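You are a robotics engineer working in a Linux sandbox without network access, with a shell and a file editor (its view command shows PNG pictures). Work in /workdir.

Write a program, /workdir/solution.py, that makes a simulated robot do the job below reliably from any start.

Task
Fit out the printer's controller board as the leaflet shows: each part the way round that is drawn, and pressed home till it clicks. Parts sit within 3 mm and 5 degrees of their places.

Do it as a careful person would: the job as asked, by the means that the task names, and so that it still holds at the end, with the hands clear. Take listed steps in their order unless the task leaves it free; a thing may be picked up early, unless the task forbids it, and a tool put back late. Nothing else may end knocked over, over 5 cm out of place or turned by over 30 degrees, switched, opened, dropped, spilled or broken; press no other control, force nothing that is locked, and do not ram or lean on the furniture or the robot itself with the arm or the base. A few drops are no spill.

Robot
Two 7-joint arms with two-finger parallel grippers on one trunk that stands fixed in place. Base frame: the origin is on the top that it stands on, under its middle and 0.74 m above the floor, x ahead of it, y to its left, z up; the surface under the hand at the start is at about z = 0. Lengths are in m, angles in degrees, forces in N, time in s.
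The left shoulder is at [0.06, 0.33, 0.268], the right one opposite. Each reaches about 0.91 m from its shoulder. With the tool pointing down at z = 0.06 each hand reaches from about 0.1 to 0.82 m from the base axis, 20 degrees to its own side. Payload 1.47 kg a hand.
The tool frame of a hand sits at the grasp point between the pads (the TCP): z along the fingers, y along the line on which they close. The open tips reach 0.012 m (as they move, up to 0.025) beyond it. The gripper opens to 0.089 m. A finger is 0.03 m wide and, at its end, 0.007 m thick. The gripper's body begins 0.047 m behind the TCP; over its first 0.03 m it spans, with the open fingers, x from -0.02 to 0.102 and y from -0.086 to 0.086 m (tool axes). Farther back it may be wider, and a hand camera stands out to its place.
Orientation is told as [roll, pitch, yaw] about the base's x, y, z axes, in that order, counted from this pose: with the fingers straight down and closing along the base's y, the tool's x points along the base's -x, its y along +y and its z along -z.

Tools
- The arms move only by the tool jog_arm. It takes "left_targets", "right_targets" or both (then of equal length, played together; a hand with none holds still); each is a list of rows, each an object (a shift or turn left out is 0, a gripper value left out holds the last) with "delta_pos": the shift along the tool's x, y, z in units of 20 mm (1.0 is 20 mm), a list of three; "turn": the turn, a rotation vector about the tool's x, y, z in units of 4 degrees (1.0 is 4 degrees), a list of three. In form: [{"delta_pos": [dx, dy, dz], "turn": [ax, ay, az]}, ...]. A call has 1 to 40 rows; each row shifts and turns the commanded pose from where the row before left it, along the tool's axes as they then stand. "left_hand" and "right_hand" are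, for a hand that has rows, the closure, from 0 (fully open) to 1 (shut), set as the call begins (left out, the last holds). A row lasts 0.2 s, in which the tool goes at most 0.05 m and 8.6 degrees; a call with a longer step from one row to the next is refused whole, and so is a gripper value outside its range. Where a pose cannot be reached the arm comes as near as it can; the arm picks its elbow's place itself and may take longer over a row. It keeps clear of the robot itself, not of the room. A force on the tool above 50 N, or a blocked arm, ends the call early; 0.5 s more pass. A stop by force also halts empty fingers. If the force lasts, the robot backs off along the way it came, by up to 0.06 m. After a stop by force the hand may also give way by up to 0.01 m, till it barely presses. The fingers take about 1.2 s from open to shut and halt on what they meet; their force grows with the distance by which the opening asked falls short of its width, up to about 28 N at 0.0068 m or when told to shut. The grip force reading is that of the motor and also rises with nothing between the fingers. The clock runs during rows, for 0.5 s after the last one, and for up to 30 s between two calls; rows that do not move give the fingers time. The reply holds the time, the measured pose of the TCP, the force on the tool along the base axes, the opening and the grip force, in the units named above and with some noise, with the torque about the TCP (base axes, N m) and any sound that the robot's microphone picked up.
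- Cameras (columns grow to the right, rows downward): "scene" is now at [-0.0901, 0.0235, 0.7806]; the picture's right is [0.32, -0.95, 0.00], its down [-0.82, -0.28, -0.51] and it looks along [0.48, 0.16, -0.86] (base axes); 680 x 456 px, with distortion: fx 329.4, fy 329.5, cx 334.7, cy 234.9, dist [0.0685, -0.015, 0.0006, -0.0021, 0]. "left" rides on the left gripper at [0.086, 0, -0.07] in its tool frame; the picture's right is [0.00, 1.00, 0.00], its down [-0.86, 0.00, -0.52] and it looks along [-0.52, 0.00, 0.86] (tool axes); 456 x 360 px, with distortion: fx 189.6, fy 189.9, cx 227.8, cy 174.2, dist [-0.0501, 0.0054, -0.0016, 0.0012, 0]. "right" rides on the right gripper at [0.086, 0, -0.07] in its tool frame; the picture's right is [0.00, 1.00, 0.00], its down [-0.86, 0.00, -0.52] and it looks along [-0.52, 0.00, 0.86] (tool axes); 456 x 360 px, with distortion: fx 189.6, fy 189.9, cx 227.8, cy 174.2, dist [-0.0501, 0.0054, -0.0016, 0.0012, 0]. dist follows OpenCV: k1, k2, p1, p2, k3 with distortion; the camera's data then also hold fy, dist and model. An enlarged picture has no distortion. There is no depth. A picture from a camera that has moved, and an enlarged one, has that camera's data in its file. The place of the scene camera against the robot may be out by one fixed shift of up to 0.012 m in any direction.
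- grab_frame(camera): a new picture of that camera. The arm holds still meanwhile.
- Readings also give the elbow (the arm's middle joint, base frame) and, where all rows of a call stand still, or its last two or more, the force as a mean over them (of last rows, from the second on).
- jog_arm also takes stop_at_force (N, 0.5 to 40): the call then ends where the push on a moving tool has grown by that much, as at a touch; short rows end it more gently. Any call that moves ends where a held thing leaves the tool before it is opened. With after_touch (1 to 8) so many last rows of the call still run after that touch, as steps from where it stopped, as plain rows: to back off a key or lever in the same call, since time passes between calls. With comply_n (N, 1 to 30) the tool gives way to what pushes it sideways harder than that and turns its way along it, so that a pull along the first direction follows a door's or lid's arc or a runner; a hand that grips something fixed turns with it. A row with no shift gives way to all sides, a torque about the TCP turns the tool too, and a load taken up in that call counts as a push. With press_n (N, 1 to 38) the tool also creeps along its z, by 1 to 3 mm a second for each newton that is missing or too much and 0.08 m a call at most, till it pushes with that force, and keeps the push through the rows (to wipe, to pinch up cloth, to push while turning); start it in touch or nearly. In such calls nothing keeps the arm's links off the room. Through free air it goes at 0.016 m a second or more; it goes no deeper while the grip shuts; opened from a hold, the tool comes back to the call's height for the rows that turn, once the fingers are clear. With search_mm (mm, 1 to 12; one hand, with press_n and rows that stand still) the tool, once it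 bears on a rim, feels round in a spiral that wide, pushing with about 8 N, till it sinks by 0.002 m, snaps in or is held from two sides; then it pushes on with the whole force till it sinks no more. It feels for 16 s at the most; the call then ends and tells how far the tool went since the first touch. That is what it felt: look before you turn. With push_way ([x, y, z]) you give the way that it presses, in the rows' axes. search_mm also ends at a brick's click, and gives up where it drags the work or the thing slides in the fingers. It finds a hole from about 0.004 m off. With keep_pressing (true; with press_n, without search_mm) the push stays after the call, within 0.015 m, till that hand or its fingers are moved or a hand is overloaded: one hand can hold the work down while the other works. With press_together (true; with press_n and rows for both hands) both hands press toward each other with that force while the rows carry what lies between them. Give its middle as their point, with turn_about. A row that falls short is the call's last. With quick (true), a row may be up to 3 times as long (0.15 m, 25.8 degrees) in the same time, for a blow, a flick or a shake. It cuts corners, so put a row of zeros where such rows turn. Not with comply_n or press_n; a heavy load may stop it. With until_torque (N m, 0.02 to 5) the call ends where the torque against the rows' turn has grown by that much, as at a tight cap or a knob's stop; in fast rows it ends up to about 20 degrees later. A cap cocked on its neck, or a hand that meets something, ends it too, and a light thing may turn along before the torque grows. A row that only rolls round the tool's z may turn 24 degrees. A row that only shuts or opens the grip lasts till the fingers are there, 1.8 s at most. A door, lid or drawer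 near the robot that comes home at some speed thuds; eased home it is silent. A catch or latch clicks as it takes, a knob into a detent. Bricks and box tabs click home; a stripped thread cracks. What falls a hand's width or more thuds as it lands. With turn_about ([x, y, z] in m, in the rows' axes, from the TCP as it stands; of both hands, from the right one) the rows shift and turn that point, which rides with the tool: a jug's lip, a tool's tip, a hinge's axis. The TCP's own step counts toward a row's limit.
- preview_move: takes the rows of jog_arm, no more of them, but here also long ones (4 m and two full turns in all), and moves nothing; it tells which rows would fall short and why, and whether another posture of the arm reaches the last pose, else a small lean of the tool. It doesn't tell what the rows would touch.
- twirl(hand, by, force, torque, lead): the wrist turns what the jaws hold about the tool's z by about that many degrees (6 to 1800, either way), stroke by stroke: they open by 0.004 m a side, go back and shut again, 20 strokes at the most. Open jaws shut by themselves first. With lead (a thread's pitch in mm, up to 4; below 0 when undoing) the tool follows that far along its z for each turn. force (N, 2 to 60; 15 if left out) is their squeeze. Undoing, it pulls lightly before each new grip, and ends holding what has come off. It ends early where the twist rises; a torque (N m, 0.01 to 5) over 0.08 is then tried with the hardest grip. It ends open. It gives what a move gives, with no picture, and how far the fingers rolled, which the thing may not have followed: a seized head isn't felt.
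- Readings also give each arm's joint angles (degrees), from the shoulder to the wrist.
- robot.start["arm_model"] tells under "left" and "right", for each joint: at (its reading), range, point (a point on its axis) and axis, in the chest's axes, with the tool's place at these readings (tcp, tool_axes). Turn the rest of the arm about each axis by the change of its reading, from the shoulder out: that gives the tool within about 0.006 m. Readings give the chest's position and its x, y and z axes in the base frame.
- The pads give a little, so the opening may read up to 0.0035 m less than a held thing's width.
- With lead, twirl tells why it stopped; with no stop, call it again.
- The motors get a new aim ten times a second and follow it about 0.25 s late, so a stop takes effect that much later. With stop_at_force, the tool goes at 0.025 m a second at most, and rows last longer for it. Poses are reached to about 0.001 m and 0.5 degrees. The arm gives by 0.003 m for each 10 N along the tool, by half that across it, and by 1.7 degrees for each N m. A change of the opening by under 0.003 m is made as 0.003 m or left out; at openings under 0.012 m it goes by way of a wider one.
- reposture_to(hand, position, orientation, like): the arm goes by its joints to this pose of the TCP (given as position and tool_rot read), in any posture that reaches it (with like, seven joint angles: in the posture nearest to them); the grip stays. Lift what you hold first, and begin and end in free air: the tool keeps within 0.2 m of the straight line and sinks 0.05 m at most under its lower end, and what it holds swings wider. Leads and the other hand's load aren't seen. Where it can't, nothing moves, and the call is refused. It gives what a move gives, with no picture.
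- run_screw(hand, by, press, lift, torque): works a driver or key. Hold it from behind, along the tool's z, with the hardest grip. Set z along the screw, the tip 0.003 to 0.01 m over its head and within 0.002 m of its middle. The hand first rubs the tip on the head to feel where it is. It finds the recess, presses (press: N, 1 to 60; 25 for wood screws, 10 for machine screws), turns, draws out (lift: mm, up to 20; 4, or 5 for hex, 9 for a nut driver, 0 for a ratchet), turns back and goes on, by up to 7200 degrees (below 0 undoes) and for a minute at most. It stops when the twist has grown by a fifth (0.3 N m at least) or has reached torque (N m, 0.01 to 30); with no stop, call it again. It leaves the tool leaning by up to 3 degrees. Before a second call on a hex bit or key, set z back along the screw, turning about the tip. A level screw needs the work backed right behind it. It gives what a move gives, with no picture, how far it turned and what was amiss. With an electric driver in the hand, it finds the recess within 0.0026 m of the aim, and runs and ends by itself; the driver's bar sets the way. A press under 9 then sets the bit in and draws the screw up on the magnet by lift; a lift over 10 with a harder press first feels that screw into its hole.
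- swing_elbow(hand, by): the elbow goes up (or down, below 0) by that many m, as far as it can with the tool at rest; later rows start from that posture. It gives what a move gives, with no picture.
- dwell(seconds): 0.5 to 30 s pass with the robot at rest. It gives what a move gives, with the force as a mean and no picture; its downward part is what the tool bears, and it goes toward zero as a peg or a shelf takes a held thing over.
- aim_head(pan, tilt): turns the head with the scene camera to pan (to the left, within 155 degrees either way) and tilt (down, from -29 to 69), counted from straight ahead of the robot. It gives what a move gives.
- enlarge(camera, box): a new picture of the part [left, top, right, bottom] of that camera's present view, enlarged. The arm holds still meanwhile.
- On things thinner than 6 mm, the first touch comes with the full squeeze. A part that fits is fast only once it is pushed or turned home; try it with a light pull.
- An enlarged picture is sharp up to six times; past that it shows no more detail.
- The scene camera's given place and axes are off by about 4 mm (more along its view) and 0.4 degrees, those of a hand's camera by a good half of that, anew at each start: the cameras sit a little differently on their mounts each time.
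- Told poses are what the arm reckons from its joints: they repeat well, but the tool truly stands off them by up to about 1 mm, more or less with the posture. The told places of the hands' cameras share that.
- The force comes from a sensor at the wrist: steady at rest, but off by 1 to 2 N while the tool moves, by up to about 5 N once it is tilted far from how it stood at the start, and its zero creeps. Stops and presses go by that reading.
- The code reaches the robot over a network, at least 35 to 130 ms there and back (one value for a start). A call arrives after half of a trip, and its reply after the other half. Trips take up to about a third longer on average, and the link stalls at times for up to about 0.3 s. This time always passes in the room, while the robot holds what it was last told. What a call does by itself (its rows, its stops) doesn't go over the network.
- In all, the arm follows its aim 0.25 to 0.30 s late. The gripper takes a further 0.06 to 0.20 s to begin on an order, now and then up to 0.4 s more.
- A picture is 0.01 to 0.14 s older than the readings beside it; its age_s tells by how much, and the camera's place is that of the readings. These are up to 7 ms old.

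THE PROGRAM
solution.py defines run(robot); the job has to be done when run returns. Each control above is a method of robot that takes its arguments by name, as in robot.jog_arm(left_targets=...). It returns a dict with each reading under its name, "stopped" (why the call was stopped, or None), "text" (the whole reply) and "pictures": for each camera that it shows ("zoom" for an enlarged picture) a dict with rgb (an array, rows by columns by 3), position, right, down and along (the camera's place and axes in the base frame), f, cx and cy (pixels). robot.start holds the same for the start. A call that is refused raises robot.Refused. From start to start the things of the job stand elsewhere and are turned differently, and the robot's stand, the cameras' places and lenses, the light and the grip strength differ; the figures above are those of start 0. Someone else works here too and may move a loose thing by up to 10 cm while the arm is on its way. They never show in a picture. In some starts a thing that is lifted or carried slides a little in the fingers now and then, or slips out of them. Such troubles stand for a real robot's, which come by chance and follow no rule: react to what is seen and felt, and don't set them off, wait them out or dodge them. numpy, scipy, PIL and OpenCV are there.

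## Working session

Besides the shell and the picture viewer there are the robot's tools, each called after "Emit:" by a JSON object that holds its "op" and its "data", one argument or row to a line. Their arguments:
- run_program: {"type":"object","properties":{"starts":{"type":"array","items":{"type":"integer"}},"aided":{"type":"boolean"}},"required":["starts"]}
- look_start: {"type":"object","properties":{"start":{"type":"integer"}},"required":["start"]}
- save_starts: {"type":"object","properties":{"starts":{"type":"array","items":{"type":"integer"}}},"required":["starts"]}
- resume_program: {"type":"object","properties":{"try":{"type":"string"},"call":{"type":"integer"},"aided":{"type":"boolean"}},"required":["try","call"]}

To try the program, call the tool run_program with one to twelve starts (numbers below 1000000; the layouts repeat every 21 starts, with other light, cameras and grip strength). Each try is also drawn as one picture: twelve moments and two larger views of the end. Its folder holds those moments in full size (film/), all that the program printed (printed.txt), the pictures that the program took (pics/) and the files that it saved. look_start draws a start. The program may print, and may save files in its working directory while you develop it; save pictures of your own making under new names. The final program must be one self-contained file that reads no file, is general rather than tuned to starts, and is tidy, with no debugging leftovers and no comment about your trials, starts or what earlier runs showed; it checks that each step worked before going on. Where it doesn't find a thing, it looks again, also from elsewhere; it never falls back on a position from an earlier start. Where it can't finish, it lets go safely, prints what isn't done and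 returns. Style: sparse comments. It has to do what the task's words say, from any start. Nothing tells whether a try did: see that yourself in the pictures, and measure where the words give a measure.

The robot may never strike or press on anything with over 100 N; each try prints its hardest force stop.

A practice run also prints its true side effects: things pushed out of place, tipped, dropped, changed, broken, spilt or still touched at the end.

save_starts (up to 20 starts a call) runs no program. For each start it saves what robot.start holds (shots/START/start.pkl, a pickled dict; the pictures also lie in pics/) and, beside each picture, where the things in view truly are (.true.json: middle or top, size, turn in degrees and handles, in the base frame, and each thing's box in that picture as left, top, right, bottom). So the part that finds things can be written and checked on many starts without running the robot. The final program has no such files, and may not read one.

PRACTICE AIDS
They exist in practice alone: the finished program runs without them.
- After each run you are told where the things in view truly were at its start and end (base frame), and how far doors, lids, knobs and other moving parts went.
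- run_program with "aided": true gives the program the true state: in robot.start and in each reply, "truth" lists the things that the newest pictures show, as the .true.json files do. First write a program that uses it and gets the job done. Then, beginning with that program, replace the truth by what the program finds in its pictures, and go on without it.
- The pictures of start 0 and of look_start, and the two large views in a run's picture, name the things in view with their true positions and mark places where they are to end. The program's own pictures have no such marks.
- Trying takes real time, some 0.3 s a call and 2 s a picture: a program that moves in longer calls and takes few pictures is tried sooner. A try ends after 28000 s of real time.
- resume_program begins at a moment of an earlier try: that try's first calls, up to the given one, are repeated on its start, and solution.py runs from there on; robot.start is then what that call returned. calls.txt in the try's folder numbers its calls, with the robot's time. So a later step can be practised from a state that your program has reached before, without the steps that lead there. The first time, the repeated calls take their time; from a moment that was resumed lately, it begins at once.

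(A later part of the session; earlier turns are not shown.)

```bash
cd /workdir && cat src/h_find.py src/i_plan.py src/j_look.py src/k_skills.py
```

```text
# ---------------------------------------------------------------- finding things

def missing(rig, kind):
    return kind.count - len(rig.all(kind))


def taken(rig, point, margin):
    """Whether a place on the table lies on or beside a known thing or the robot's feet."""
    feet = [*SHOULDER.values(), np.zeros(3)]
    if min(norm((point - foot)[:2]) for foot in feet) < 0.08 + margin:
        return True
    for thing in rig.things:
        for T, lo, hi in boxes_of(thing):
            local = apply(inv(T), point)
            if norm(local - np.clip(local, lo, hi)) < margin:
                return True
    return False


def spot(rig, pic, at, radius):
    """Takes note of the missing things that the picture shows within radius of a place."""
    for kind in (LEAFLET, BOARD, BRIDGE, HOLDER):
        if missing(rig, kind):
            mark, T, _ = sweep(pic, kind, at, radius)
            note('sweep', kind.name, mark, T[:3, 3] * 1000 if T is not None else '')  #D
            if mark > 0.6:
                rig.things.append(Thing(kind, T))
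                pic.blockers[rig.things[-1]] = kind.shape, T
                if kind is HOLDER and missing(rig, CARD):
                    rig.things.append(Thing(CARD, T @ CARD_SLOT))
    finds = []
    for kind in STEPS:
        if missing(rig, kind) and not kind.large:
            places = [p for p in hints(pic, kind, at, radius)[:150] if not taken(rig, p + 0.008 * Z, 0.002)]
            finds += [(*locate(pic, kind, p, 0.012, kind.usual), kind) for p in places[:50 if kind is PILLAR else missing(rig, kind) + 7]]
    for mark, T, _, kind in sorted(finds, key=lambda find: -find[0]):
        thing = Thing(kind, T)
        note('find', kind.name, mark, thing.middle * 1000, missing(rig, kind), taken(rig, thing.middle, 0.003), v=2)  #D
        if mark > 0.4 and missing(rig, kind) and not taken(rig, thing.middle, 0.003):
            thing.mark = mark  #D
            rig.things.append(thing)


def bare_places(rig, pic):
    """Places amid the parts where the picture shows nothing but the table."""
    spots = grid(np.arange(0.1, 0.62, 0.015), np.arange(-0.4, 0.4, 0.015), [0])
    patch = disc_of_shifts(0.025, 0.005)
    spots = spots[pic.shows(spots) & pic.framed(spots, 60)]
    u, v = np.moveaxis(pic.project(spots[:, None] + patch), -1, 0).astype(int)
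    tones = np.log(pic.rgb[v.clip(0, pic.size[1] - 1), u.clip(0, pic.size[0] - 1)] + 5.0)
    tone, even = np.median(tones, 1), np.ptp(tones, axis=1).max(1) < 0.3
    amid = np.min([norm(spots - thing.middle) for thing in rig.things if thing.kind is not LEAFLET], 0)
    table = np.median(tone[even & (amid < 0.1)], 0)
    return spots[even & (amid < 0.2) & (np.ptp(tone - table, axis=1) < 0.12) & (np.abs(tone - table).max(1) < 0.45)]


# ---------------------------------------------------------------- planning

PAD, PLATE, FLOOR = 0.0145, 0.016, 0.0007
Grip = collections.namedtuple('Grip', 'held width cost')
Reach = collections.namedtuple('Reach', 'arm grip opening q')


def backed(T, by):
    return T @ pose(p=-by * Z)


def clasp(shape, R, tip, cost):
    """The grip with the tool's axes R and the middle of its tips near a point, both in the thing's frame; None if poor."""
    pts = (np.vstack([shape.edges[:, :3], shape.faces[:, :3]]) - tip) @ R
    pts = pts[(np.abs(pts[:, 0]) < PAD) & (pts[:, 2] < -0.6 * MM)]
    if len(pts) < 8:
        return None
    lo, hi = pts[:, 1].min(), pts[:, 1].max()
    sides = [pts[np.abs(pts[:, 1] - end) < 0.8 * MM][:, ::2] for end in (lo, hi)]
    patch = (np.min([side.max(0) for side in sides], 0) - np.max([side.min(0) for side in sides], 0)) / MM
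    if hi - lo > OPEN - 0.012 or patch.min() < 1.2 or patch.max() < 3:
        return None
    tool = pose(R, tip + R @ (0, (lo + hi) / 2, -tip_reach(hi - lo)))
    return Grip(inv(tool), hi - lo, cost + 2 - np.prod(np.minimum(patch, 12)) ** 0.5 / 6)


def best_first(grips):
    return sorted(filter(None, grips), key=lambda grip: grip.cost)


@functools.lru_cache
def top_grips(kind):
    """Grips from above, with which a part can be fitted."""
    grips = []
    for top, yaw, aside in itertools.product(kind.tops, range(0, 360, 30 if kind is PILLAR else 90), (0, 0.007, -0.007)):
        R = rot(2, yaw) @ DOWN
        if not (kind is CARD and yaw % 180 or kind is BRIDGE and aside):
            grips.append(clasp(kind.shape, R, top * Z + aside * R[:, 0], abs(aside) * 120))
    return best_first(grips)


def table_grips(thing, low=False):
    """Grips for a thing as it lies; the low ones leave its top free for the other hand."""
    T, kind, grips = thing.T, thing.kind, []
    level = T[:3, np.argmin(np.abs(T[2, :3]))]
    height = apply(T, corners(kind.shape.lo, kind.shape.hi))[:, 2]
    yaws = np.degrees(np.arctan2(level[1], level[0])) + np.arange(0, 360, 30 if kind is PILLAR and upright(T) else 90)
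    for yaw, tilt in itertools.product(yaws, (0,) if low else (0, 15, -15, 30, -30, 45, -45)):
        R = rot(2, yaw) @ DOWN @ rot(1, tilt)
        own = T[:3, :3].T @ R
        if kind is CARD and upright(T) and abs(own[1, 1]) < 0.5 or low and (abs(own[2, 1]) > 0.2 or own[2, 2] < -0.2):
            continue
        for aside in (0,) if low else np.arange(-18, 19, 6) * MM:
            tip = thing.middle + aside * rot(2, yaw)[:, 0]
            if low:
                tip += T[:3, 2] * (kind.waist - PLATE * abs(own[2, 0]) - kind.shape.middle[2])
            if not low or own[2, 2] < 0.5:
                tip[2] = max(max(height.min(), 0) + FLOOR + PLATE * abs(R[2, 0]), height.max() - 0.02)
            grips.append(clasp(kind.shape, own, apply(inv(T), tip), abs(tilt) / 15 + abs(aside) * 40))
    return best_first(grips)


def upright(T):
    return T[2, 2] > 0.9


def approach(space, T, width, rise, table=True):
    """Poses along the tool's axis up from T, if the hand is clear at all of them."""
    path = np.array([backed(T, by) for by in np.linspace(0, rise, 5)])
    room = space.hand_room(path, width, table)
    return path[::2] if room[0] > 0 and room[1:].min() > 0.001 and room[-1] > 0.008 else None


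def reach(arm, thing, grip, T=None):
    """How the arm comes at a thing on the table (or at T, where it will lie) for this grip; None if it can't."""
    space, tool = arm.space(thing), (thing.T if T is None else T) @ inv(grip.held)
    if norm(tool[:3, 3] - SHOULDER[arm.hand]) > 0.98:
        return None
    for play in (0.012, 0.007, 0.004):
        path = approach(space, tool, grip.width + play + 0.002, 0.105, table=False)
        if path is not None:
            qs = space.stance(path, arm.q, grip.width)
            return None if qs is None else Reach(arm, grip._replace(cost=grip.cost + 1 - 80 * play), grip.width + play, qs[-1])
    return None


def seatings(arm, kind, seat, grip):
    """Ways (pose of the part, posture over it) in which the arm can bring a part home in this grip."""
    space, ways = arm.space(), []
    for T in arm.rig.all(BOARD)[0].T @ seat @ kind.alike:
        tool = T @ inv(grip.held)
        path = approach(space, tool, grip.width + 0.003, kind.travel + 0.07) if tool[2, 2] < -0.96 else None
        qs = None if path is None else space.stance(path, arm.q, grip.width)
        if qs is not None:
            ways.append((strain(arm.hand, qs[:1])[0] + norm(qs[-1] - arm.q) / 250, T, qs[-1]))
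    return [way[1:] for way in sorted(ways, key=lambda way: way[0])]


def free_spots(rig, near, *ignored):
    """Bare places on the table, in easy reach of both arms; roomy ones near the given point come first."""
    spots = rig.bare
    things = [thing for thing in rig.things if thing not in ignored]
    room = Space('left', things, np.vstack([column_balls(hand) for hand in HANDS]), rig.area()).room
    room = np.min([room(np.c_[spots + z * Z, np.zeros(len(spots))][:, None], False) for z in (0.01, 0.1)], 0)
    far = np.array([norm((spots - SHOULDER[hand])[:, :2]) for hand in HANDS])
    cost = 0.15 * norm(spots - near) - np.minimum(room, 0.085) + 0.5 * np.maximum(far.max(0) - 0.55, 0.3 - far.min(0)).clip(0)
    chosen = []
    for i in np.argsort(cost + rig.rng.normal(0, 0.003, len(cost))):
        if room[i] > 0.035 and len(chosen) < 10 and all(norm(spots[i] - p) > 0.05 for p in chosen):
            chosen.append(spots[i])
    return chosen


def meeting(giver, thing, grip, takes):
    """Where the other arm can take the part over, in one of the given grips: (giver's posture, Reach); or None."""
    taker, shape = giver.other, thing.shape
    giving = place(inv(grip.held), np.vstack([hand_balls(grip.width), hand_balls(grip.width + 0.008)]))
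    takes = [take for take in takes if min(apart(place(backed(inv(take.held), by), hand_balls(take.width + 0.008)), giving)
                                           for by in (0, 0.02, 0.05)) > 0.3 * MM]
    if not takes:
        return None
    spaces = giver.space(thing), taker.space(thing)
    body = hand_balls(0.03)[:len(BODY)]
    for spot in free_spots(giver.rig, np.array([0.33, 0, 0]), thing)[:5]:
        ideal = [unit(unit((spot - SHOULDER[arm.hand]) * (0.5, 1, 0)) - Z) for arm in (giver, taker)]
        Rs = (rot(2, np.arange(0, 360, 20.0))[:, None, None] @ rot(1, np.arange(20, 91, 17.5))[:, None]
              @ rot(2, np.arange(0, 360, 22.5))).reshape(-1, 3, 3)
        merit = Rs @ grip.held[2, :3] @ ideal[0] - Rs[:, :, 2] @ ideal[1]
        for R in Rs[np.argsort(-merit)[:24:2]]:
            T = pose(R, spot + 0.115 * Z - R @ shape.middle)
            path = approach(spaces[0], T @ inv(grip.held), grip.width + 0.008, 0.07)
            qs = None if path is None or spaces[0].hand_room(path[0], 0.04) < 0.025 else spaces[0].stance(path, giver.q, grip.width)
            if qs is None:
                continue
            space = taker.space(thing)
            space.balls = np.vstack([space.balls, arm_balls(giver.hand, qs[0]) + (0, 0, 0, 0.01), place(path[0], body)])
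            for take in takes[:6]:
                way = approach(space, T @ inv(take.held), take.width + 0.008, 0.07)
                ts = None if way is None or spaces[1].hand_room(way[0], 0.04) < 0.025 else space.stance(way, taker.q, take.width)
                if ts is not None:
                    return qs[0], Reach(taker, take, take.width + 0.008, ts[-1])
    return None


class Plan:
    """The choices for bringing one part to one seat."""

    def __init__(self, rig, kind, seat):
        self.rig, self.kind, self.seat = rig, kind, seat
        self.takes = {arm: [grip for grip in top_grips(kind) if seatings(arm, kind, seat, grip)] for arm in rig.arms}

    def last_pick(self, thing, T):
        """The best pick of the thing at T from which it gets to the seat without being put down again."""
        there = Thing(self.kind, T)
        if upright(T):
            options = [(arm, grip) for arm in self.rig.arms for grip in self.takes[arm]]
        else:
            options = [(arm, grip) for grip in table_grips(there, low=True) for arm in self.rig.arms if self.takes[arm.other]]
        for way in self.ranked(thing, options, T):
            if upright(T) or meeting(way.arm, thing, way.grip, self.takes[way.arm.other]):
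                return way
        return None

    def ranked(self, thing, options, T, most=8):
        ways = itertools.islice(filter(None, (reach(arm, thing, grip, T) for arm, grip in options)), most)
        return sorted(ways, key=lambda way: way.grip.cost + 0.5 * strain(way.arm.hand, way.q[None])[0]
                      + norm(way.q - way.arm.q) / 300 + self.rig.unrest * self.rig.rng.random())

    def put_down(self, arm, thing, grip, T):
        """A place to lay the thing, which lay or is at T, from which it can go on to the seat: (pose, Reach); or None."""
        for spot in free_spots(self.rig, np.array([0.33, 0, 0]), thing):
            for there in spun(shifted(T, (spot - apply(T, thing.shape.middle)) * (1, 1, 0)), thing.shape,
                              self.rig.rng.permutation(np.arange(0, 360, 45))):
                way = reach(arm, thing, grip, there)
                if way and self.last_pick(thing, there):
                    return there, way
        return None

    def pick(self, thing):
        """How to take the thing up: for good if that can be done, else to lay it somewhere handier."""
        way = self.last_pick(thing, thing.T)
        if way:
            return way
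        options = [(arm, grip) for grip in table_grips(thing) for arm in self.rig.arms]
        return next((way for way in self.ranked(thing, options, thing.T)[:3] if self.put_down(way.arm, thing, way.grip, thing.T)), None)


# ---------------------------------------------------------------- close looks

def rest_of(T, shape):
    """The way a thing lies, apart from its place and heading."""
    return shifted(T, -apply(T, shape.middle) * (1, 1, 0))


def follow_up(pic, thing, radius, least=0.55):
    """Finds a thing again near where it was; returns whether it is there."""
    kind, view = thing.kind, pic.of(thing)
    rest = min(kind.rests, key=lambda rest: norm(rest[2, :3] - thing.T[2, :3]))
    level = thing.T[2, 3] - rest[2, 3]
    at = thing.middle * (1, 1, 0) + level * (level > 0.02) * Z
    mark, T, seen = locate(view, kind, at, radius, [rest] + [r for r in kind.usual if r is not rest], 2 if kind.large else 4)
    note('again', kind.name, mark, seen, diff(thing.T, T), v=2)  #D
    if mark < least * max(seen, 0.5):
        return False
    thing.T = min(T @ kind.alike, key=lambda T: angle(T, thing.T))
    pic.blockers[thing] = thing.shape, thing.T
    return True


def sharpen(pics, thing, spread, slack=1.2):
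    """Fits a thing's pose closely to the pictures; returns the share of its edges that were found."""
    views = [(pic.of(thing).window(thing.middle, thing.shape.radius + 0.006, 0.14 * MM), thing.shape) for pic in pics]
    T = fit(views, thing.T, spread, slack * MM)[0]
    T, found = fit(views, T, spread, 0.5 * MM, thing.T)
    note('fit', thing.kind.name, found, diff(pose(p=thing.middle), pose(T[:3, :3] @ thing.T[:3, :3].T, apply(T, thing.shape.middle))), v=2)  #D
    show('fit ' + thing.kind.name, [(pics[-1].of(thing), thing.shape, T)], pics[-1].ground(pics[-1].size / 2.0, thing.middle[2]) if thing.kind.large else None, min(thing.shape.radius * 1.3, pics[-1].size[1] / 2 * pics[-1].pixel(thing.middle)))  #D
    thing.T = T
    return found


def check_load(arm):
    """Measures how the load sits in the fingers, where it may have slid or turned."""
    thing, R = arm.load, arm.tool[:3, :3]
    shape, before = thing.shape, arm.tool @ arm.held
    pic = arm.look(thing.middle, shape.radius + 0.008)
    keep('held ' + thing.kind.name, pic, tool=arm.tool, held=arm.held, q=arm.q)  #D
    view = pic.of(thing).window(thing.middle, shape.radius + 0.012, 0.3 * shape.step)
    pivot = arm.tool @ pose(p=0.018 * Z)
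    guesses = pivot @ pose(rot(1, np.arange(-40, 41, 8.0))) @ inv(pivot) @ before
    shifts = grid(np.arange(-3, 3.1) * MM, [0], np.arange(-4, 11) * MM) @ R.T
    slid = max((refine(view, shape, T, doubt((1, 0.4, 3), (1, 10, 1), R)) for T in shortlist(view, shape, guesses, shifts, 2)),
               key=lambda t: t[0])
    stayed = refine(view, shape, before, doubt((0.6, 0.4, 0.6), (1, 1.5, 1), R))
    note('held', thing.kind.name, 'stayed', stayed[0], stayed[2], 'slid', slid[0], diff(arm.tool @ pose(p=apply(arm.held, shape.middle)), pose(slid[1][:3, :3] @ arm.held[:3, :3].T, apply(slid[1], shape.middle))), v=2)  #D
    if slid[0] > stayed[0] + 0.15:
        thing.T = slid[1]
    found = sharpen([pic], thing, doubt((0.6, 0.4, 0.8), (1.5, 3, 1.5), R))
    arm.held = inv(arm.tool) @ thing.T
    return found


# ---------------------------------------------------------------- handling

LYING = doubt((3, 3, 0.7), (0.7, 0.7, 5))


def shut(arm, thing, grip):
    """Closes the fingers on a thing and makes sure that they have it."""
    arm.jog(still=1, width=0)
    arm.jog(still=2)
    note('shut', arm.hand, thing.kind.name, arm.width * 1000, 'for', grip.width * 1000, 'F', arm.reading('grip_force'), arm.reading('contact_force'))  #D
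    if not -0.004 < arm.width - grip.width < 0.002:
        raise Trouble(f'the fingers did not close on the {thing.kind.name}')
    arm.load, arm.held = thing, inv(arm.tool) @ thing.T
    arm.held[1, 3] += grip.held[1, 3] - arm.held[1, 3] + (grip.held - arm.held)[1, :3] @ thing.shape.middle


def release(arm, by=0.008):
    arm.load = None
    arm.jog(still=1, width=arm.width + by)
    arm.jog(still=1)


def pick(way, thing, first):
    """Takes a thing from the table; the hand is over it, and first is a picture from there."""
    arm, grip = way.arm, way.grip
    arm.go(backed(thing.T @ inv(grip.held), 0.012 + np.ptp(apply(thing.T, corners(thing.shape.lo, thing.shape.hi))[:, 2])),
           width=way.opening)
    pic = arm.look(thing.middle, thing.shape.radius + 0.008)
    keep('pick ' + thing.kind.name, pic, tool=arm.tool, T0=thing.T, first=bare(first))  #D
    if sharpen([first, pic], thing, LYING) < 0.3:
        raise Trouble(f'the {thing.kind.name} is not where it was')
    target = thing.T @ inv(grip.held)
    tips = place(target, hand_balls(way.opening))
    spare = (tips[:, 2] - tips[:, 3]).min()
    if arm.move(backed(target, 0.002), step=0.004, stop_at_force=5):
        raise Trouble('the fingers met something')
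    arm.go(backed(target, 0.002), tolerance=0.4)
    if spare < 0.003:
        if arm.move(shifted(target, -(spare + 0.002) * Z), step=0.0008, stop_at_force=3):
            note('touch', diff(target, arm.tool), spare * 1000, arm.reading('contact_force'), v=2)  #D
            target = shifted(target, (arm.tool[2, 3] - target[2, 3] + max(spare, FLOOR)) * Z)
    arm.go(target, tolerance=0.4)
    shut(arm, thing, grip)
    arm.go(shifted(arm.tool, 0.03 * Z), tolerance=3, step=0.01)
    check_load(arm)
    arm.go(shifted(arm.tool, 0.07 * Z), tolerance=3)


def hand_over(giver, q, way):
    """Passes the part to the other hand, which takes it by its top."""
    thing, taker, grip = giver.load, way.arm, way.grip
    giver.travel(q)
    giver.jog()
    check_load(giver)
    taker.grip(way.opening)
    taker.travel(way.q)
    taker.jog()
    first = taker.look(thing.middle, thing.shape.radius + 0.012)
    keep('meet ' + thing.kind.name, first, tool=taker.tool, T0=thing.T)  #D
    view = first.of(thing).window(thing.middle, thing.shape.radius + 0.008, 0.4 * thing.shape.step)
    thing.T = slide(view, thing.shape, thing.T, grid(*[np.arange(-5, 5.1, 0.7) * MM] * 2, [0]) @ first.T[:3, :3].T)[1]
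    spread = doubt((1.5, 1.5, 1.5), (1.5, 1.5, 1.5))
    sharpen([first], thing, spread)
    taker.go(backed(thing.T @ inv(grip.held), 0.014))
    pic = taker.look(thing.middle, thing.shape.radius + 0.008)
    keep('take ' + thing.kind.name, pic, tool=taker.tool, T0=thing.T)  #D
    if sharpen([first, pic], thing, spread) < 0.3:
        raise Trouble(f'the {thing.kind.name} is not where the other hand should have it')
    target = thing.T @ inv(grip.held)
    if taker.move(target, step=0.002, stop_at_force=4):
        raise Trouble('the hands met')
    taker.go(target, tolerance=0.4)
    shut(taker, thing, grip)
    release(giver)
    giver.go(backed(giver.tool, 0.07), tolerance=3)
    check_load(taker)
```

```bash
cd /workdir && cat devhead.py dv.py vs.py build.py x3.py x4.py t14.py; ls runs runs/015_start3 runs/015_start3/pics | head -150
```

```text
# ---- dev only
import pickle, time, os
_D = dict(t=0, n=0, calls=0, t0=time.time(), truth=[], k=0, v=1)
def _f(a):
    if isinstance(a, (float, np.floating)): return f'{a:.2f}'
    if isinstance(a, np.ndarray) and a.dtype.kind == 'f': return '[' + ' '.join(f'{x:.1f}' for x in a.ravel()) + ']'
    return str(a)
def note(*a, v=1):
    with open(os.environ.get('LOG', 'log.txt'), 'a') as f: print(('' if v == 1 else '    . ') + f"{_D['t']:.0f}s c{_D['calls']}", *map(_f, a), file=f)
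def diff(A, B):
    E = inv(A) @ B
    return np.r_[E[:3, 3] * 1000, Rotation.from_matrix(E[:3, :3]).as_rotvec(degrees=True)]
def trace(rig, tool, args, reply):
    _D['calls'] += 1; _D['t'] = reply.get('t', _D['t']); _D['rig'] = rig
    if 'truth' in reply and reply.get('pictures'): _D['truth'] = reply['truth']
    odd = [k for k in reply if k not in _D.setdefault('keys', set(rig.robot.start) | {'stopped', 'text', 'left_mean force', 'right_mean force'}) and 'allow' not in k and 'times' not in k]
    if reply.get('stopped') or odd: note('!', tool, str(reply.get('stopped'))[:150], {k: reply[k] for k in odd}, v=2)
def sketch(pic, items, centre=None, half=None, size=330, text=None):
    if centre is None: centre = apply(items[0][1], items[0][0].middle)
    if half is None: half = items[0][0].radius * 1.25
    c = pic.project(centre); k = size / (2 * half / pic.pixel(centre))
    M = np.array([[k, 0, size / 2 - k * c[0]], [0, k, size / 2 - k * c[1]]])
    im = cv2.warpAffine(np.ascontiguousarray(pic.rgb[..., ::-1]), M, (size, size), flags=cv2.INTER_CUBIC)
    for sh, T in items:
        pts, uv, n, l = pic.outline(sh, T); ok = pic.shows(pts)
        for p in uv[ok] * k + M[:, 2]: cv2.circle(im, tuple(np.round(p * 16).astype(int)), 9, (255, 0, 255), -1, cv2.LINE_AA, 4)
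    if text: cv2.putText(im, text, (3, 14), 0, 0.45, (0, 255, 255), 1, cv2.LINE_AA)
    return im
def show(tag, views, centre=None, half=None):
    for pic, shape, T in views:
        _D['n'] += 1
        cv2.imwrite(f"v{_D['n']:03d}_{tag.replace(' ', '_')}.jpg", sketch(pic, [(shape, T)], centre, half, text=f"{_D['n']} c{_D['calls']} {tag}"), [1, 88])
def bare(pic):
    names = {id(v.shape): k for k, v in globals().items() if isinstance(v, Kind)}
    return dict(rgb=cv2.imencode('.png', pic.rgb)[1], f=pic.f, centre=pic.centre, T=pic.T, balls=pic.balls,
                blockers=[(names.get(id(s)) or round(float(s.bounds[3, 0, 1] - 0.00084 * 0) * 2, 4), T) for s, T in pic.blockers.values()])
def keep(tag, pic, **more):
    pickle.dump(dict(bare(pic), **more), open(f"k{_D['calls']:04d}_{tag.replace(' ', '_')}.pkl", 'wb'))
from core import *
import pickle,time
def mk(p):
    R=Rotation.from_matrix(np.array([p['right'],p['down'],p['along']]).T).as_matrix()
    return Picture(np.ascontiguousarray(p['rgb']),p['f'],(p['cx'],p['cy']),pose(R,p['position']),{},np.zeros((0,4)))
def draw(pic,items,centre=None,half=0.022,size=330,text=None):
    if centre is None: centre=apply(items[0][1],items[0][0].middle)
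    c=pic.project(centre); k=size/(2*half/pic.pixel(centre))
    M=np.array([[k,0,size/2-k*c[0]],[0,k,size/2-k*c[1]]])
    im=cv2.warpAffine(np.ascontiguousarray(pic.rgb[...,::-1]),M,(size,size),flags=cv2.INTER_CUBIC)
    for sh,T in items:
        pts,uv,n,l=pic.outline(sh,T); ok=pic.shows(pts)
        for p in uv[ok]*k+M[:,2]: cv2.circle(im,tuple(np.round(p*16).astype(int)),12,(255,0,255),-1,cv2.LINE_AA,4)
    if text: cv2.putText(im,text,(3,14),0,0.45,(0,255,255),1,cv2.LINE_AA)
    return im
def sheet(ims,name,cols=4):
    ims=list(ims)
    while len(ims)%cols: ims.append(np.zeros_like(ims[0]))
    cv2.imwrite(name,np.vstack([np.hstack(ims[i:i+cols]) for i in range(0,len(ims),cols)]),[1,90])
def survey(s):
    o=pickle.load(open(f'runs/012_start{s}/o.pkl','rb'))
    seen={}
    for r in o:
        for t in r['truth']: seen[(t['name'],tuple(t['centre']))]=t
    pic=stitch([mk(r['pictures']['zoom']) for r in o[1:10]])
    pic.balls=np.vstack([np.array(MAST[:5])*MM]+[b for h in HANDS for b in (column_balls(h),arm_balls(h,np.array([-105,0,0,105,0,75,0.])))])
    return pic,list(seen.values())
KINDS={k.name:k for k in STEPS+[BOARD,HOLDER,LEAFLET]}
NM={'motor driver':'driver','blue fuse':'fuse','yellow relay':'relay','radio module':'radio','memory card':'card','controller board':'board'}
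import glob,json,core
def unkeep(f):
    d=pickle.load(open(f,'rb'))
    bl={i:((getattr(core,n).shape if isinstance(n,str) else fingers(n)),T) for i,(n,T) in enumerate(d['blockers'])}
    return Picture(cv2.imdecode(d['rgb'],1),d['f'],d['centre'],d['T'],bl,d['balls']),d
def truth(s):
    th={}
    for f in glob.glob(f'shots/{s%21}/pics/*.true.json'):
        for t in json.load(open(f))['things']: th[(t['name'],tuple(t['centre']))]=dict(t,name=NM.get(t['name'],t['name']))
    return list(th.values())
def overview(s):
    f=sorted(glob.glob(f'runs/*_start{s}/k*_overview.pkl'))
    return unkeep(f[-1])[0] if f else survey(s)[0]
class FakeRig(Rig):
    def __init__(self): self.things=[]

class FakeRobot:
    def __init__(self,s): self.start=pickle.load(open(f'shots/{s%21}/start.pkl','rb'))
def world(s):
    rig=Rig(FakeRobot(s)); rig.things=[Thing(KINDS[n],T) for n,T in pickle.load(open(f'tmp/world{s}.pkl','rb'))]
    tr=truth(s); off=[x for x in tr if x['name']=='board'][0]['centre']-rig.all(BOARD)[0].middle
    pic=overview(s); pic.blockers={t:(t.shape,t.T) for t in rig.things}; rig.bare=bare_places(rig,pic)
    for t in rig.things:
        t.T=shifted(t.T,off*(1,1,0)); r=min(t.kind.rests+[CARD_SLOT]*(t.kind is CARD),key=lambda r:norm(r[2,:3]-t.T[2,:3])); t.T[2,3]=r[2,3]
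    for x in tr:
        K=KINDS.get(x['name'])
        if K and missing(rig,K) and not any(norm((t.middle-x['centre'])[:2])<0.025 for t in rig.things): rig.things.append(Thing(K,flat(*x['centre'][:2],x['yaw'])@K.usual[0]))
    for a in rig.arms: setq(a,PARK)
    return rig
def setq(a,q):
    T=forward(a.hand,q); a.rig.read.update({a.hand+'_joint angles':q,a.hand+'_position':T[:3,3],a.hand+'_tool_rot':Rotation.from_matrix(T[:3,:3]@DOWN).as_euler('xyz',degrees=True),a.hand+'_width':0.03})
import sys,glob,cv2,numpy as np
# vs.py RUN pattern [first last] [size]
d=glob.glob(f'runs/{sys.argv[1]}')[0]; pat=sys.argv[2] if len(sys.argv)>2 else ''
fs=sorted(f for f in glob.glob(d+'/**/v*.jpg',recursive=True) if any(p in f.split('/')[-1] for p in pat.split(',')))
if len(sys.argv)>4: fs=[f for f in fs if int(sys.argv[3])<=int(f.split('/')[-1][1:4])<=int(sys.argv[4])]
n=int(sys.argv[5]) if len(sys.argv)>5 else 260
ims=[cv2.resize(cv2.imread(f),(n,n),interpolation=cv2.INTER_AREA) for f in fs[:36]]; c=min(len(ims),1600//n)
while len(ims)%c: ims.append(np.zeros_like(ims[0]))
cv2.imwrite('tmp/a.jpg',np.vstack([np.hstack(ims[i:i+c]) for i in range(0,len(ims),c)]),[1,90]); print(len(fs))
import glob,sys,re
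src=''.join(open(f).read() for f in sorted(glob.glob('/workdir/src/*.py')))
dev=open('/workdir/devhead.py').read()
open('/workdir/core.py','w').write(src+dev)
if len(sys.argv)>1:
    if sys.argv[1]=='final':
        out=''.join(l for l in src.splitlines(True) if not l.rstrip().endswith('#D'))
    else:
        out=src+dev+''.join(open(f).read() for f in sys.argv[1:] if f!='dev')
    open('/workdir/solution.py','w').write(out)

def fetch(rig, plan, thing):
    for _ in range(3):
        way = plan.pick(thing)
        note('way', way.arm.hand, way.q, way.opening * 1000, way.grip.width * 1000)
        way.arm.travel(way.q); way.arm.grip(way.opening)
        T0 = thing.T
        pic = way.arm.look(thing.middle, thing.shape.radius + 0.03)
        if thing.kind is CARD: keep('card', pic, T0=thing.T); sharpen([pic], thing, doubt((8, 8, .5), (.5, .5, 3)), 4)
        else: follow_up(pic, thing, 0.02)
        if angle(T0, thing.T) < 15: break
    pick(way, thing, pic)
    return way

def probe(arm, kind, seat, grip):
    rig = arm.rig; board = rig.all(BOARD)[0]; thing = arm.load
    T, q = seatings(arm, kind, seat, grip._replace(held=arm.held))[0]
    seat = inv(board.T) @ T
    arm.travel(q); arm.jog()
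    wide = arm.look(T[:3, 3], 0.11)
    keep('board', wide, T0=board.T)
    follow_up(wide, board, 0.02)
    sharpen([wide], board, doubt((3, 3, 1), (.4, .4, 2)))
    check_load(arm)
    goal = lambda h: shifted(board.T @ seat, h * Z) @ inv(arm.held)
    arm.go(goal(kind.travel + 0.008))
    pic = arm.look(apply(board.T @ seat, (kind.travel + 0.01) * Z), 0.035)
    keep('seat ' + kind.name, pic, T0=board.T, tool=arm.tool, held=arm.held, seat=seat)
    sharpen([pic], board, doubt((1, 1, 1), (.15, .15, .5)))
    arm.go(goal(kind.travel + 0.002), tolerance=0.3)
    h = kind.travel + 0.002
    while h > -0.014:
        d = 0.001 if h < 0.012 or h > kind.travel - 0.004 else 0.005
        h -= d
        r = arm.call('jog_arm', **{arm.hand + '_targets': [{'delta_pos': [0, 0, d / 0.02]}, {}, {}]})
        F = arm.reading('contact_force')
        note('down', h * 1000, diff(goal(0), arm.tool), F, arm.width * 1000, [l for l in r['text'].splitlines() if 'sound' in l or 'click' in l or 'hear' in l])
        if F[2] > 38 or r['stopped']: break
    show('home', [(arm.look(thing.middle, 0.025).of(thing), thing.shape, board.T @ seat)])
    arm.move(backed(arm.tool, max(F[2], 0) * 0.0003))
    release(arm, 0.005)
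    arm.go(backed(arm.tool, 0.035), tolerance=3)
    thing.T, thing.seat = board.T @ seat, seat
    pic = arm.look(thing.middle, 0.03)
    keep('fitted ' + kind.name, pic, T0=board.T, seat=seat)
    sharpen([pic], thing, doubt((1, 1, 3), (2, 2, 2)), 2)
    arm.go(backed(arm.tool, 0.05), tolerance=3)

def begin(robot):
    rig = Rig(robot)
    rig.call('jog_arm', **{a.hand + '_targets': [{'delta_pos': [0, 0, -(0.40 - a.tool[2, 3]) / 0.02 / 4]}] * 4 for a in rig.arms})
    for a in rig.arms: a.calibrate()
    for a in rig.arms: a.park()
    pic = rig.overview(10, 56)
    keep('overview', pic)
    spot(rig, pic, np.array([0.4, 0.05, 0]), 0.65)
    rig.bare = bare_places(rig, pic)
    off = [x for x in robot.start['truth'] if 'board' in x['name']][0]['centre'] - rig.all(BOARD)[0].middle
    for t in rig.things: t.T = shifted(t.T, off * (1, 1, 0))
    return rig

def run(robot):
    rig = begin(robot)
    arm = rig.arms[0]
    for i, (p, yaw) in enumerate((((0.2, 0.12, 0.16), -140), ((0.22, -0.06, 0.2), 160))):
        T = pose(rot(2, yaw + 180) @ DOWN @ rot(1, -25), p)
        T = max((pose(rot(2, y) @ DOWN @ rot(1, -25), p) for y in range(0, 360, 10)), key=lambda T: (T @ arm.mount)[:3, 2] @ unit(np.array([0, 0, .1]) - (T @ arm.mount)[:3, 3]))
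        qs = arm.space().stance([T], arm.q, 0.02)
        if qs is not None:
            arm.travel(qs[0]); arm.jog(); keep('mast', arm.look(np.array([0, 0, .1]), 0.2))
    for kind in (RADIO, PILLAR, CARD, DRIVER, FUSE, NARROW, RELAY):
      try:
        seat = kind.seats[0]; plan = Plan(rig, kind, seat)
        thing = next((t for t in rig.all(kind) if plan.last_pick(t, t.T)), None)
        note('==', kind.name, thing and thing.middle * 1000, time.time() - _D['t0'])
        if not thing: continue
        way = fetch(rig, plan, thing); arm, grip = way.arm, way.grip
        if not upright(thing.T):
            q, way = meeting(arm, thing, grip._replace(held=arm.held), plan.takes[arm.other])
            hand_over(arm, q, way); arm, grip = way.arm, way.grip
        probe(arm, kind, seat, grip)
      except Trouble as e:
        note('TROUBLE', e); print('trouble', e); return

def run(robot):
    def J(tag, rows, **k):
        r = robot.jog_arm(left_targets=rows, **k)
        extra = [l for l in r['text'].splitlines() if not l.startswith(('left_', 'right', 'chest', 'head', 't:', 'left j'))]
        note(tag, r['t'], np.array(r['left_position']) * 1000, r['left_tool_rot'], r['left_contact_force'], r['left_width'], r['stopped'], extra, [k for k in r if not k.startswith(('left_', 'right', 'chest', 'head', 'left j'))] if extra else '')
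        return r
    J('now', [{}] * 2)
    J('search', [{}] * 3, press_n=38, search_mm=2)
    J('after', [{}] * 2)
    J('press', [{}] * 10, press_n=38)
    J('after', [{}] * 2)
    J('open', [{}], left_hand=0.72)
    J('up', [{'delta_pos': [0, 0, -0.3]}] * 2 + [{}] * 2)
    J('shut', [{}], left_hand=0.93)
    J('touch', [{'delta_pos': [0, 0, 0.05]}] * 15, stop_at_force=4)
    for i in range(8):
        r = J('push', [{'delta_pos': [0, 0, 0.1]}, {}, {}])
        if r['stopped'] or r['left_contact_force'][2] > 46: break
    J('up', [{'delta_pos': [0, 0, -0.5]}] * 4 + [{}] * 2)
    robot.enlarge(camera='left', box=[180, 130, 276, 206])
from dv import *
fs=sorted(glob.glob('runs/015_start3/**/k*.pkl',recursive=True)); print([f.split('/')[-1] for f in fs])
ims=[]
for f in fs:
    if 'fitted_radio' in f or 'seat_radio' in f:
        pic,d=unkeep(f); c=apply(d['T0']@d['seat'],[0,0,0.008])
        pic.rgb=np.uint8(255*(pic.rgb/255)**0.5); ims.append(draw(pic,[],c,0.022,520))
im=cv2.imread('runs/015_start3/pics/078_zoom.png'); im=np.uint8(255*(im/255)**0.5); ims.append(cv2.resize(im[:300,78:378],(520,520),interpolation=cv2.INTER_CUBIC))
ims+=[cv2.resize(cv2.copyMakeBorder(unkeep(f)[0].rgb[...,::-1],48,48,0,0,0),(520,520)) for f in fs if 'mast' in f]
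sheet(ims,'tmp/a.jpg',3)
runs:
002_start1
003_start1
004_start1
005_start1
006_start1
007_start1
008_start2
009_start2
010_start0
010_start1
010_start12
010_start9
011_start12
011_start9
012_start0
012_start1
012_start11
012_start12
012_start13
012_start14
012_start18
012_start19
012_start2
012_start4
012_start6
012_start9
013_start6
014_start3
014_start5
014_start7
014_start8
015_start3
016_start3

runs/015_start3:
calls.txt
film
film.png
k0021_overview.pkl
k0025_mast.pkl
k0028_mast.pkl
k0033_pick_radio.pkl
k0046_held_radio.pkl
k0051_board.pkl
k0052_held_radio.pkl
k0055_seat_radio.pkl
k0084_fitted_radio.pkl
k0090_pick_pillar.pkl
k0103_held_pillar.pkl
k0107_board.pkl
k0108_held_pillar.pkl
k0110_seat_pillar.pkl
k0153_fitted_pillar.pkl
k0157_card.pkl
k0160_pick_card.pkl
log.txt
pics
printed.txt
solution.py
v001_mount.jpg
v002_mount.jpg
v003_mount.jpg
v004_mount.jpg
v005_fit_radio.jpg
v006_fit_radio.jpg
v007_fit_board.jpg
v008_fit_radio.jpg
v009_fit_board.jpg
v010_home.jpg
v011_fit_radio.jpg
v012_fit_pillar.jpg
v013_fit_pillar.jpg
v014_fit_board.jpg
v015_fit_pillar.jpg
v016_fit_board.jpg
v017_home.jpg
v018_fit_pillar.jpg
v019_fit_card.jpg
v020_fit_card.jpg

runs/015_start3/pics:
000_left.json
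000_left.png
000_right.json
000_right.png
000_scene.json
000_scene.png
003_zoom.json
003_zoom.png
006_zoom.json
006_zoom.png
008_zoom.json
008_zoom.png
011_zoom.json
011_zoom.png
016_zoom.json
016_zoom.png
017_zoom.json
017_zoom.png
018_zoom.json
018_zoom.png
019_zoom.json
019_zoom.png
020_zoom.json
020_zoom.png
021_zoom.json
021_zoom.png
022_zoom.json
022_zoom.png
023_zoom.json
023_zoom.png
024_zoom.json
024_zoom.png
029_zoom.json
029_zoom.png
033_zoom.json
033_zoom.png
036_zoom.json
036_zoom.png
039_zoom.json
039_zoom.png
055_zoom.json
055_zoom.png
061_zoom.json
061_zoom.png
062_zoom.json
062_zoom.png
066_zoom.json
066_zoom.png
093_zoom.json
093_zoom.png
100_zoom.json
100_zoom.png
105_zoom.json
105_zoom.png
107_zoom.json
107_zoom.png
122_zoom.json
122_zoom.png
127_zoom.json
127_zoom.png
128_zoom.json
128_zoom.png
130_zoom.json
130_zoom.png
173_zoom.json
173_zoom.png
178_zoom.json
178_zoom.png
```

```bash
cd /workdir && sed -i "s#runs/015_start3/pics/078_zoom.png#'+sorted(glob.glob('runs/016_start3/pics/*zoom.png'))[-1]+'#" t14.py && rm -f tmp/a.jpg && OMP_NUM_THREADS=1 python t14.py && cat runs/015_start3/log.txt | cut -c1-220 | sed -n '1,400p' | grep -v "find\|sweep" | head -120; cat runs/016_start3/log.txt | cut -c1-300
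```

```text
['k0021_overview.pkl', 'k0025_mast.pkl', 'k0028_mast.pkl', 'k0033_pick_radio.pkl', 'k0046_held_radio.pkl', 'k0051_board.pkl', 'k0052_held_radio.pkl', 'k0055_seat_radio.pkl', 'k0084_fitted_radio.pkl', 'k0090_pick_pillar.pkl', 'k0103_held_pillar.pkl', 'k0107_board.pkl', 'k0108_held_pillar.pkl', 'k0110_seat_pillar.pkl', 'k0153_fitted_pillar.pkl', 'k0157_card.pkl', 'k0160_pick_card.pkl']
6s c5 mount left [-2.0 -1.2 0.7 0.0 -0.0 -0.0] 0.88
11s c9 mount right [1.0 -0.0 -2.0 -0.2 -0.0 0.1] 0.94
    . 14s c10 rep l [20.0 -12.0 0.0 40.0 0.0 150.0 120.0] off 0.40
    . 17s c11 rep r [20.0 -12.0 0.0 40.0 0.0 150.0 -120.0] off 0.90
    . 51s c22 rep l [25.7 -22.6 2.6 99.6 13.9 108.6 85.9] off 2.11
    . 53s c23 rep l [31.9 -33.1 5.0 159.0 27.7 67.5 52.0] off 0.33
    . 56s c26 rep l [38.6 8.0 21.6 112.1 13.2 80.1 36.0] off 2.54
57s c28 == radio [188.8 72.0 7.8] 180.66
57s c28 way left [58.4 -29.7 4.7 159.5 3.0 50.1 71.1] 26.50 14.50
    . 59s c29 rep l [58.4 -29.7 4.7 159.5 3.0 50.1 71.1] off 2.18
    . 61s c31 again radio 1.05 1.00 [0.4 1.9 0.0 -0.3 -0.1 -1.0]
    . 63s c33 fit radio 0.85 [-0.5 -0.1 -0.9 -0.3 -0.2 0.3]
78s c44 shut left radio 14.80 for 14.50 F [27.7] [0.5 0.0 -0.4]
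    . 80s c46 held radio stayed 0.78 0.74 slid 0.83 [-1.7 0.0 2.1 0.2 -0.6 0.2]
    . 80s c46 fit radio 0.86 [-0.1 -0.1 -0.5 0.5 -0.5 -0.3]
    . 84s c48 rep l [35.1 -32.3 12.5 156.8 9.4 55.3 30.0] off 0.50
    . 86s c49 rep l [0.1 -42.6 23.5 162.8 18.4 59.2 -36.1] off 0.54
    . 87s c51 again board 1.37 0.86 [0.6 0.2 2.1 -0.0 -0.3 0.6]
    . 87s c51 fit board 0.73 [-0.0 0.4 -0.6 0.3 -0.3 -0.2]
    . 87s c52 held radio stayed 0.78 0.74 slid 0.62 [10.3 0.2 2.0 0.1 43.3 -0.0]
    . 87s c52 fit radio 0.93 [-0.2 0.3 -0.5 0.5 0.8 0.1]
    . 92s c55 fit board 0.66 [-0.1 -0.4 0.1 -0.0 0.0 -0.1]
98s c60 down 7.00 [-0.0 -0.2 -7.2 0.2 0.3 0.1] [0.4 0.2 -0.1] 14.80 []
99s c61 down 6.00 [0.3 0.1 -6.1 0.2 0.3 0.1] [-0.2 0.5 2.0] 14.80 []
100s c62 down 5.00 [0.3 0.1 -6.0 0.2 0.3 0.1] [-0.5 0.5 2.9] 14.80 []
102s c63 down 4.00 [0.4 -0.2 -5.4 0.2 0.3 0.1] [-1.0 0.6 4.4] 14.80 []
103s c64 down 3.00 [0.7 0.1 -4.9 0.1 0.3 0.1] [-1.9 1.1 7.0] 14.80 []
104s c65 down 2.00 [0.7 0.1 -4.9 0.1 0.3 0.1] [-2.0 1.1 7.1] 14.80 []
105s c66 down 1.00 [1.1 -0.0 -4.5 0.1 0.2 0.1] [-3.6 1.7 10.3] 14.80 []
106s c67 down 0.00 [1.4 -0.1 -4.2 -0.0 0.3 0.1] [-6.0 -0.5 13.2] 14.80 []
108s c68 down -1.00 [1.3 -0.1 -4.2 0.1 0.4 0.1] [-3.4 0.9 12.7] 14.80 []
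109s c69 down -2.00 [1.3 -0.1 -4.1 0.1 0.4 0.1] [-4.9 1.8 15.6] 14.80 []
110s c70 down -3.00 [1.3 -0.1 -4.1 0.1 0.4 0.1] [-5.9 2.5 18.6] 14.80 []
112s c71 down -4.00 [1.3 -0.1 -4.1 0.2 0.4 0.1] [-7.5 2.9 21.3] 14.80 []
113s c72 down -5.00 [1.3 -0.1 -4.1 0.2 0.4 0.1] [-8.8 3.5 24.2] 14.80 []
114s c73 down -6.00 [1.3 -0.1 -4.1 0.2 0.4 0.1] [-10.1 4.1 27.0] 14.80 []
115s c74 down -7.00 [1.4 -0.1 -4.1 0.1 0.3 0.1] [-14.1 3.6 31.1] 14.80 []
116s c75 down -8.00 [1.4 -0.1 -4.1 0.1 0.3 0.1] [-12.4 5.3 33.0] 14.80 []
118s c76 down -9.00 [1.4 -0.1 -4.1 0.1 0.3 0.1] [-13.9 6.1 35.4] 14.80 []
119s c77 down -10.00 [1.4 -0.1 -4.1 0.1 0.3 0.1] [-15.1 6.6 38.4] 14.80 []
    . 125s c84 fit radio 0.62 [1.3 -0.8 0.9 0.6 1.3 -0.7]
127s c85 == pillar [289.2 91.9 18.3] 450.54
127s c85 way left [43.0 -21.7 3.2 151.5 1.3 50.0 -56.9] 26.59 14.59
    . 133s c86 rep l [43.0 -21.7 3.2 151.5 1.3 50.0 -56.9] off 0.45
    . 135s c88 again pillar 0.82 1.00 [0.8 -0.5 0.6 0.3 0.2 -17.1]
    . 136s c90 fit pillar 0.78 [0.3 0.2 -0.9 -0.1 -0.0 -1.0]
152s c101 shut left pillar 14.40 for 14.59 F [28.1] [0.3 0.2 -0.4]
    . 154s c103 held pillar stayed 0.59 0.94 slid 0.65 [-1.3 0.1 1.7 0.1 0.4 -0.0]
    . 154s c103 fit pillar 0.84 [-0.1 0.3 -0.6 -0.1 -0.2 -0.0]
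    . 158s c105 rep l [5.1 -18.6 -1.6 139.6 -0.7 58.9 -39.7] off 0.76
    . 159s c107 again board 1.07 0.75 [-1.3 0.6 0.8 -0.2 0.1 -1.8]
    . 159s c107 fit board 0.50 [0.0 0.3 0.3 -0.0 0.1 -0.2]
    . 159s c108 held pillar stayed 0.68 0.94 slid 0.67 [-0.8 0.1 1.0 -0.2 0.3 -0.0]
    . 159s c108 fit pillar 0.79 [-0.2 0.2 -0.5 -0.3 -0.1 0.0]
    . 162s c110 fit board 0.51 [-0.2 -0.2 0.1 0.0 0.0 0.6]
166s c113 down 48.00 [-0.7 -0.8 -48.3 -0.1 0.0 -0.1] [-0.1 0.2 -0.3] 14.40 []
167s c114 down 47.00 [-0.7 -0.5 -47.0 -0.1 0.0 -0.1] [0.4 0.3 0.0] 14.40 []
168s c115 down 46.00 [-0.6 -0.5 -46.2 -0.1 0.0 -0.1] [0.2 0.4 0.0] 14.40 []
170s c116 down 45.00 [-0.3 -0.7 -46.0 -0.1 0.1 -0.1] [0.6 0.4 1.6] 14.40 []
171s c117 down 44.00 [-0.4 -0.6 -46.0 -0.1 0.1 -0.1] [0.6 0.3 2.2] 14.40 []
172s c118 down 43.00 [-0.2 -0.8 -46.0 -0.1 0.0 -0.1] [-0.8 0.3 5.2] 14.40 []
173s c119 down 38.00 [1.2 -1.5 -45.7 0.0 0.2 -0.1] [-1.4 -0.5 13.8] 14.40 []
174s c120 down 33.00 [3.7 -1.7 -44.3 0.0 0.6 -0.1] [-1.6 -3.3 20.1] 14.40 []
176s c121 down 28.00 [6.5 -1.7 -41.4 0.1 1.1 0.0] [1.3 -7.8 22.3] 14.40 []
177s c122 down 23.00 [2.1 -0.4 -34.8 -0.4 0.6 -0.1] [-8.1 -4.1 23.2] 14.40 []
178s c123 down 18.00 [1.9 -0.4 -34.5 -0.3 0.6 -0.1] [-11.9 -3.1 32.8] 14.40 []
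179s c124 down 13.00 [0.2 0.2 -13.2 -0.1 0.1 -0.1] [2.0 -2.2 -0.1] 14.40 []
181s c125 down 8.00 [0.4 -0.1 -8.9 -0.1 0.1 -0.1] [1.2 -2.6 1.0] 14.40 []
182s c126 down 7.00 [0.5 -0.1 -8.1 -0.1 0.1 -0.1] [1.4 -1.9 1.1] 14.40 []
183s c127 down 6.00 [0.3 0.1 -6.5 -0.1 0.1 -0.1] [1.5 -2.4 0.8] 14.40 []
184s c128 down 5.00 [0.5 -0.1 -5.6 -0.1 0.1 -0.1] [1.2 -2.1 0.7] 14.40 []
186s c129 down 4.00 [0.5 -0.3 -4.7 -0.1 0.1 -0.1] [1.2 -2.5 0.8] 14.40 []
187s c130 down 3.00 [0.3 -0.2 -3.6 -0.1 0.1 -0.1] [0.8 -2.4 1.0] 14.40 []
188s c131 down 2.00 [0.5 -0.4 -2.8 -0.1 0.1 -0.1] [1.0 -2.6 0.8] 14.40 []
189s c132 down 1.00 [0.4 -0.2 -2.1 -0.1 0.1 -0.1] [0.7 -2.6 1.0] 14.40 []
191s c133 down -0.00 [0.4 -0.4 -1.4 -0.1 0.1 -0.1] [1.0 -2.6 1.2] 14.40 []
192s c134 down -1.00 [0.5 -0.3 0.3 -0.2 0.1 -0.1] [1.3 -2.7 1.0] 14.40 []
193s c135 down -2.00 [0.7 -0.4 1.2 -0.1 0.1 -0.1] [1.5 -2.7 1.0] 14.40 []
194s c136 down -3.00 [0.5 -0.3 1.8 -0.1 0.1 -0.1] [1.2 -2.9 0.7] 14.40 []
196s c137 down -4.00 [0.5 -0.2 3.3 -0.1 0.1 -0.1] [0.9 -2.9 0.8] 14.40 []
197s c138 down -5.00 [0.5 -0.3 3.9 -0.2 0.1 -0.1] [0.9 -3.0 0.7] 14.40 []
198s c139 down -6.00 [0.4 0.1 4.9 0.0 0.1 -0.1] [2.2 -3.0 0.7] 14.40 []
199s c140 down -7.00 [0.5 -0.3 6.4 -0.1 0.1 -0.1] [1.3 -2.6 1.1] 14.40 []
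201s c141 down -8.00 [0.7 -0.2 7.4 -0.2 0.1 -0.1] [1.0 -2.9 0.9] 14.40 []
202s c142 down -9.00 [0.3 0.1 7.8 -0.1 0.1 -0.1] [2.6 -3.0 0.8] 14.40 []
203s c143 down -10.00 [0.3 0.1 8.9 -0.1 0.1 -0.1] [0.8 -2.9 2.8] 14.40 []
204s c144 down -11.00 [0.3 -0.1 8.9 -0.2 0.0 -0.1] [-0.6 -2.8 5.4] 14.40 []
206s c145 down -12.00 [0.4 -0.3 8.9 -0.2 0.0 -0.1] [-1.7 -2.7 7.9] 14.40 []
207s c146 down -13.00 [0.4 -0.3 8.9 -0.2 0.1 -0.1] [-1.1 -2.2 9.1] 14.40 []
208s c147 down -14.00 [0.4 -0.3 8.9 -0.2 0.0 -0.1] [-2.1 -2.4 11.6] 14.40 []
    . 213s c153 fit pillar 0.82 [-0.2 0.5 3.2 -0.4 -0.1 -0.0]
214s c154 == card [328.7 1.3 21.2] 805.31
214s c154 way left [48.4 -3.7 2.3 134.3 0.2 48.7 -92.6] 14.12 2.12
    . 217s c155 rep l [48.4 -3.7 2.3 134.3 0.2 48.7 -92.6] off 4.95
    . 220s c157 fit card 0.00 [0.0 0.0 0.0 0.0 0.0 0.0]
    . 223s c160 fit card 0.00 [0.0 0.0 0.0 0.0 0.0 0.0]
223s c160 TROUBLE the card is not where it was
0s c0 now 105.10 [294.7 227.2 84.8] [0.0, 0.9, 136.0] [-2.2, 1.2, 7.1] 0.01 None [] 
0s c0 search 112.20 [293.9 227.0 84.0] [-1.3, 1.1, 135.6] [0.8, 0.2, 0.3] 0.01 stopped in row 3 (left hand): it sank and bears again, or is held from two sides; the commanded pose is now the measured one ['the left tool went since the first touch: [-0.0006, -0.0003, -0.001]', 'stopped in row 3 (left
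0s c0 after 113.30 [293.9 227.0 84.0] [-1.3, 1.1, 135.6] [0.4, 0.8, -0.3] 0.01 None [] 
0s c0 press 115.90 [294.2 226.9 83.9] [-1.3, 0.9, 135.6] [-17.3, 9.9, 39.9] 0.01 None [] 
0s c0 after 117.00 [294.2 226.9 83.9] [-1.3, 0.9, 135.6] [-17.4, 9.8, 39.9] 0.01 None [] 
0s c0 open 119.10 [294.0 227.0 84.4] [-1.3, 0.8, 135.6] [0.1, 0.3, -0.2] 0.02 None [] 
0s c0 up 120.50 [294.1 226.9 82.5] [-1.3, 0.9, 135.6] [0.0, 0.2, 0.0] 0.02 None [] 
0s c0 shut 121.90 [294.2 227.0 82.5] [-1.3, 0.9, 135.6] [0.7, 1.1, 0.4] 0.02 None [] 
0s c0 touch 123.20 [294.2 226.6 81.1] [-1.3, 0.9, 135.6] [0.5, 0.1, 0.2] 0.02 stopped in row 3 (left hand): the force on the tool changed by as much as was asked; the commanded pose now lies on the row's line, as far along as the tool got ["stopped in row 3 (left hand): the force on the tool changed
0s c0 push 124.40 [294.3 226.6 81.0] [-1.3, 0.8, 135.6] [-2.0, 1.6, 5.4] 0.02 None [] 
0s c0 push 125.60 [294.2 226.6 81.0] [-1.3, 0.8, 135.6] [-4.7, 2.7, 11.3] 0.02 None [] 
0s c0 push 126.90 [294.3 226.6 81.0] [-1.3, 0.8, 135.6] [-7.2, 4.2, 17.7] 0.02 None [] 
0s c0 push 128.10 [294.1 227.0 80.2] [-1.2, 0.8, 135.6] [-9.0, 5.3, 21.2] 0.02 None [] 
0s c0 push 129.30 [294.2 227.1 79.5] [-1.2, 0.8, 135.6] [-10.9, 6.2, 24.3] 0.02 None [] 
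0s c0 push 130.60 [293.9 227.2 78.8] [-1.2, 0.8, 135.7] [-12.0, 6.7, 26.9] 0.02 None [] 
0s c0 push 132.00 [294.0 227.1 76.1] [-1.2, 0.6, 135.8] [-13.5, 7.8, 28.5] 0.02 None [] 
0s c0 push 133.20 [294.1 227.2 76.0] [-1.1, 0.6, 135.9] [-15.2, 9.1, 33.9] 0.02 None [] 
0s c0 up 135.10 [292.8 226.4 105.0] [-1.4, 1.3, 135.7] [0.1, 0.3, -0.7] 0.02 None [] 
```

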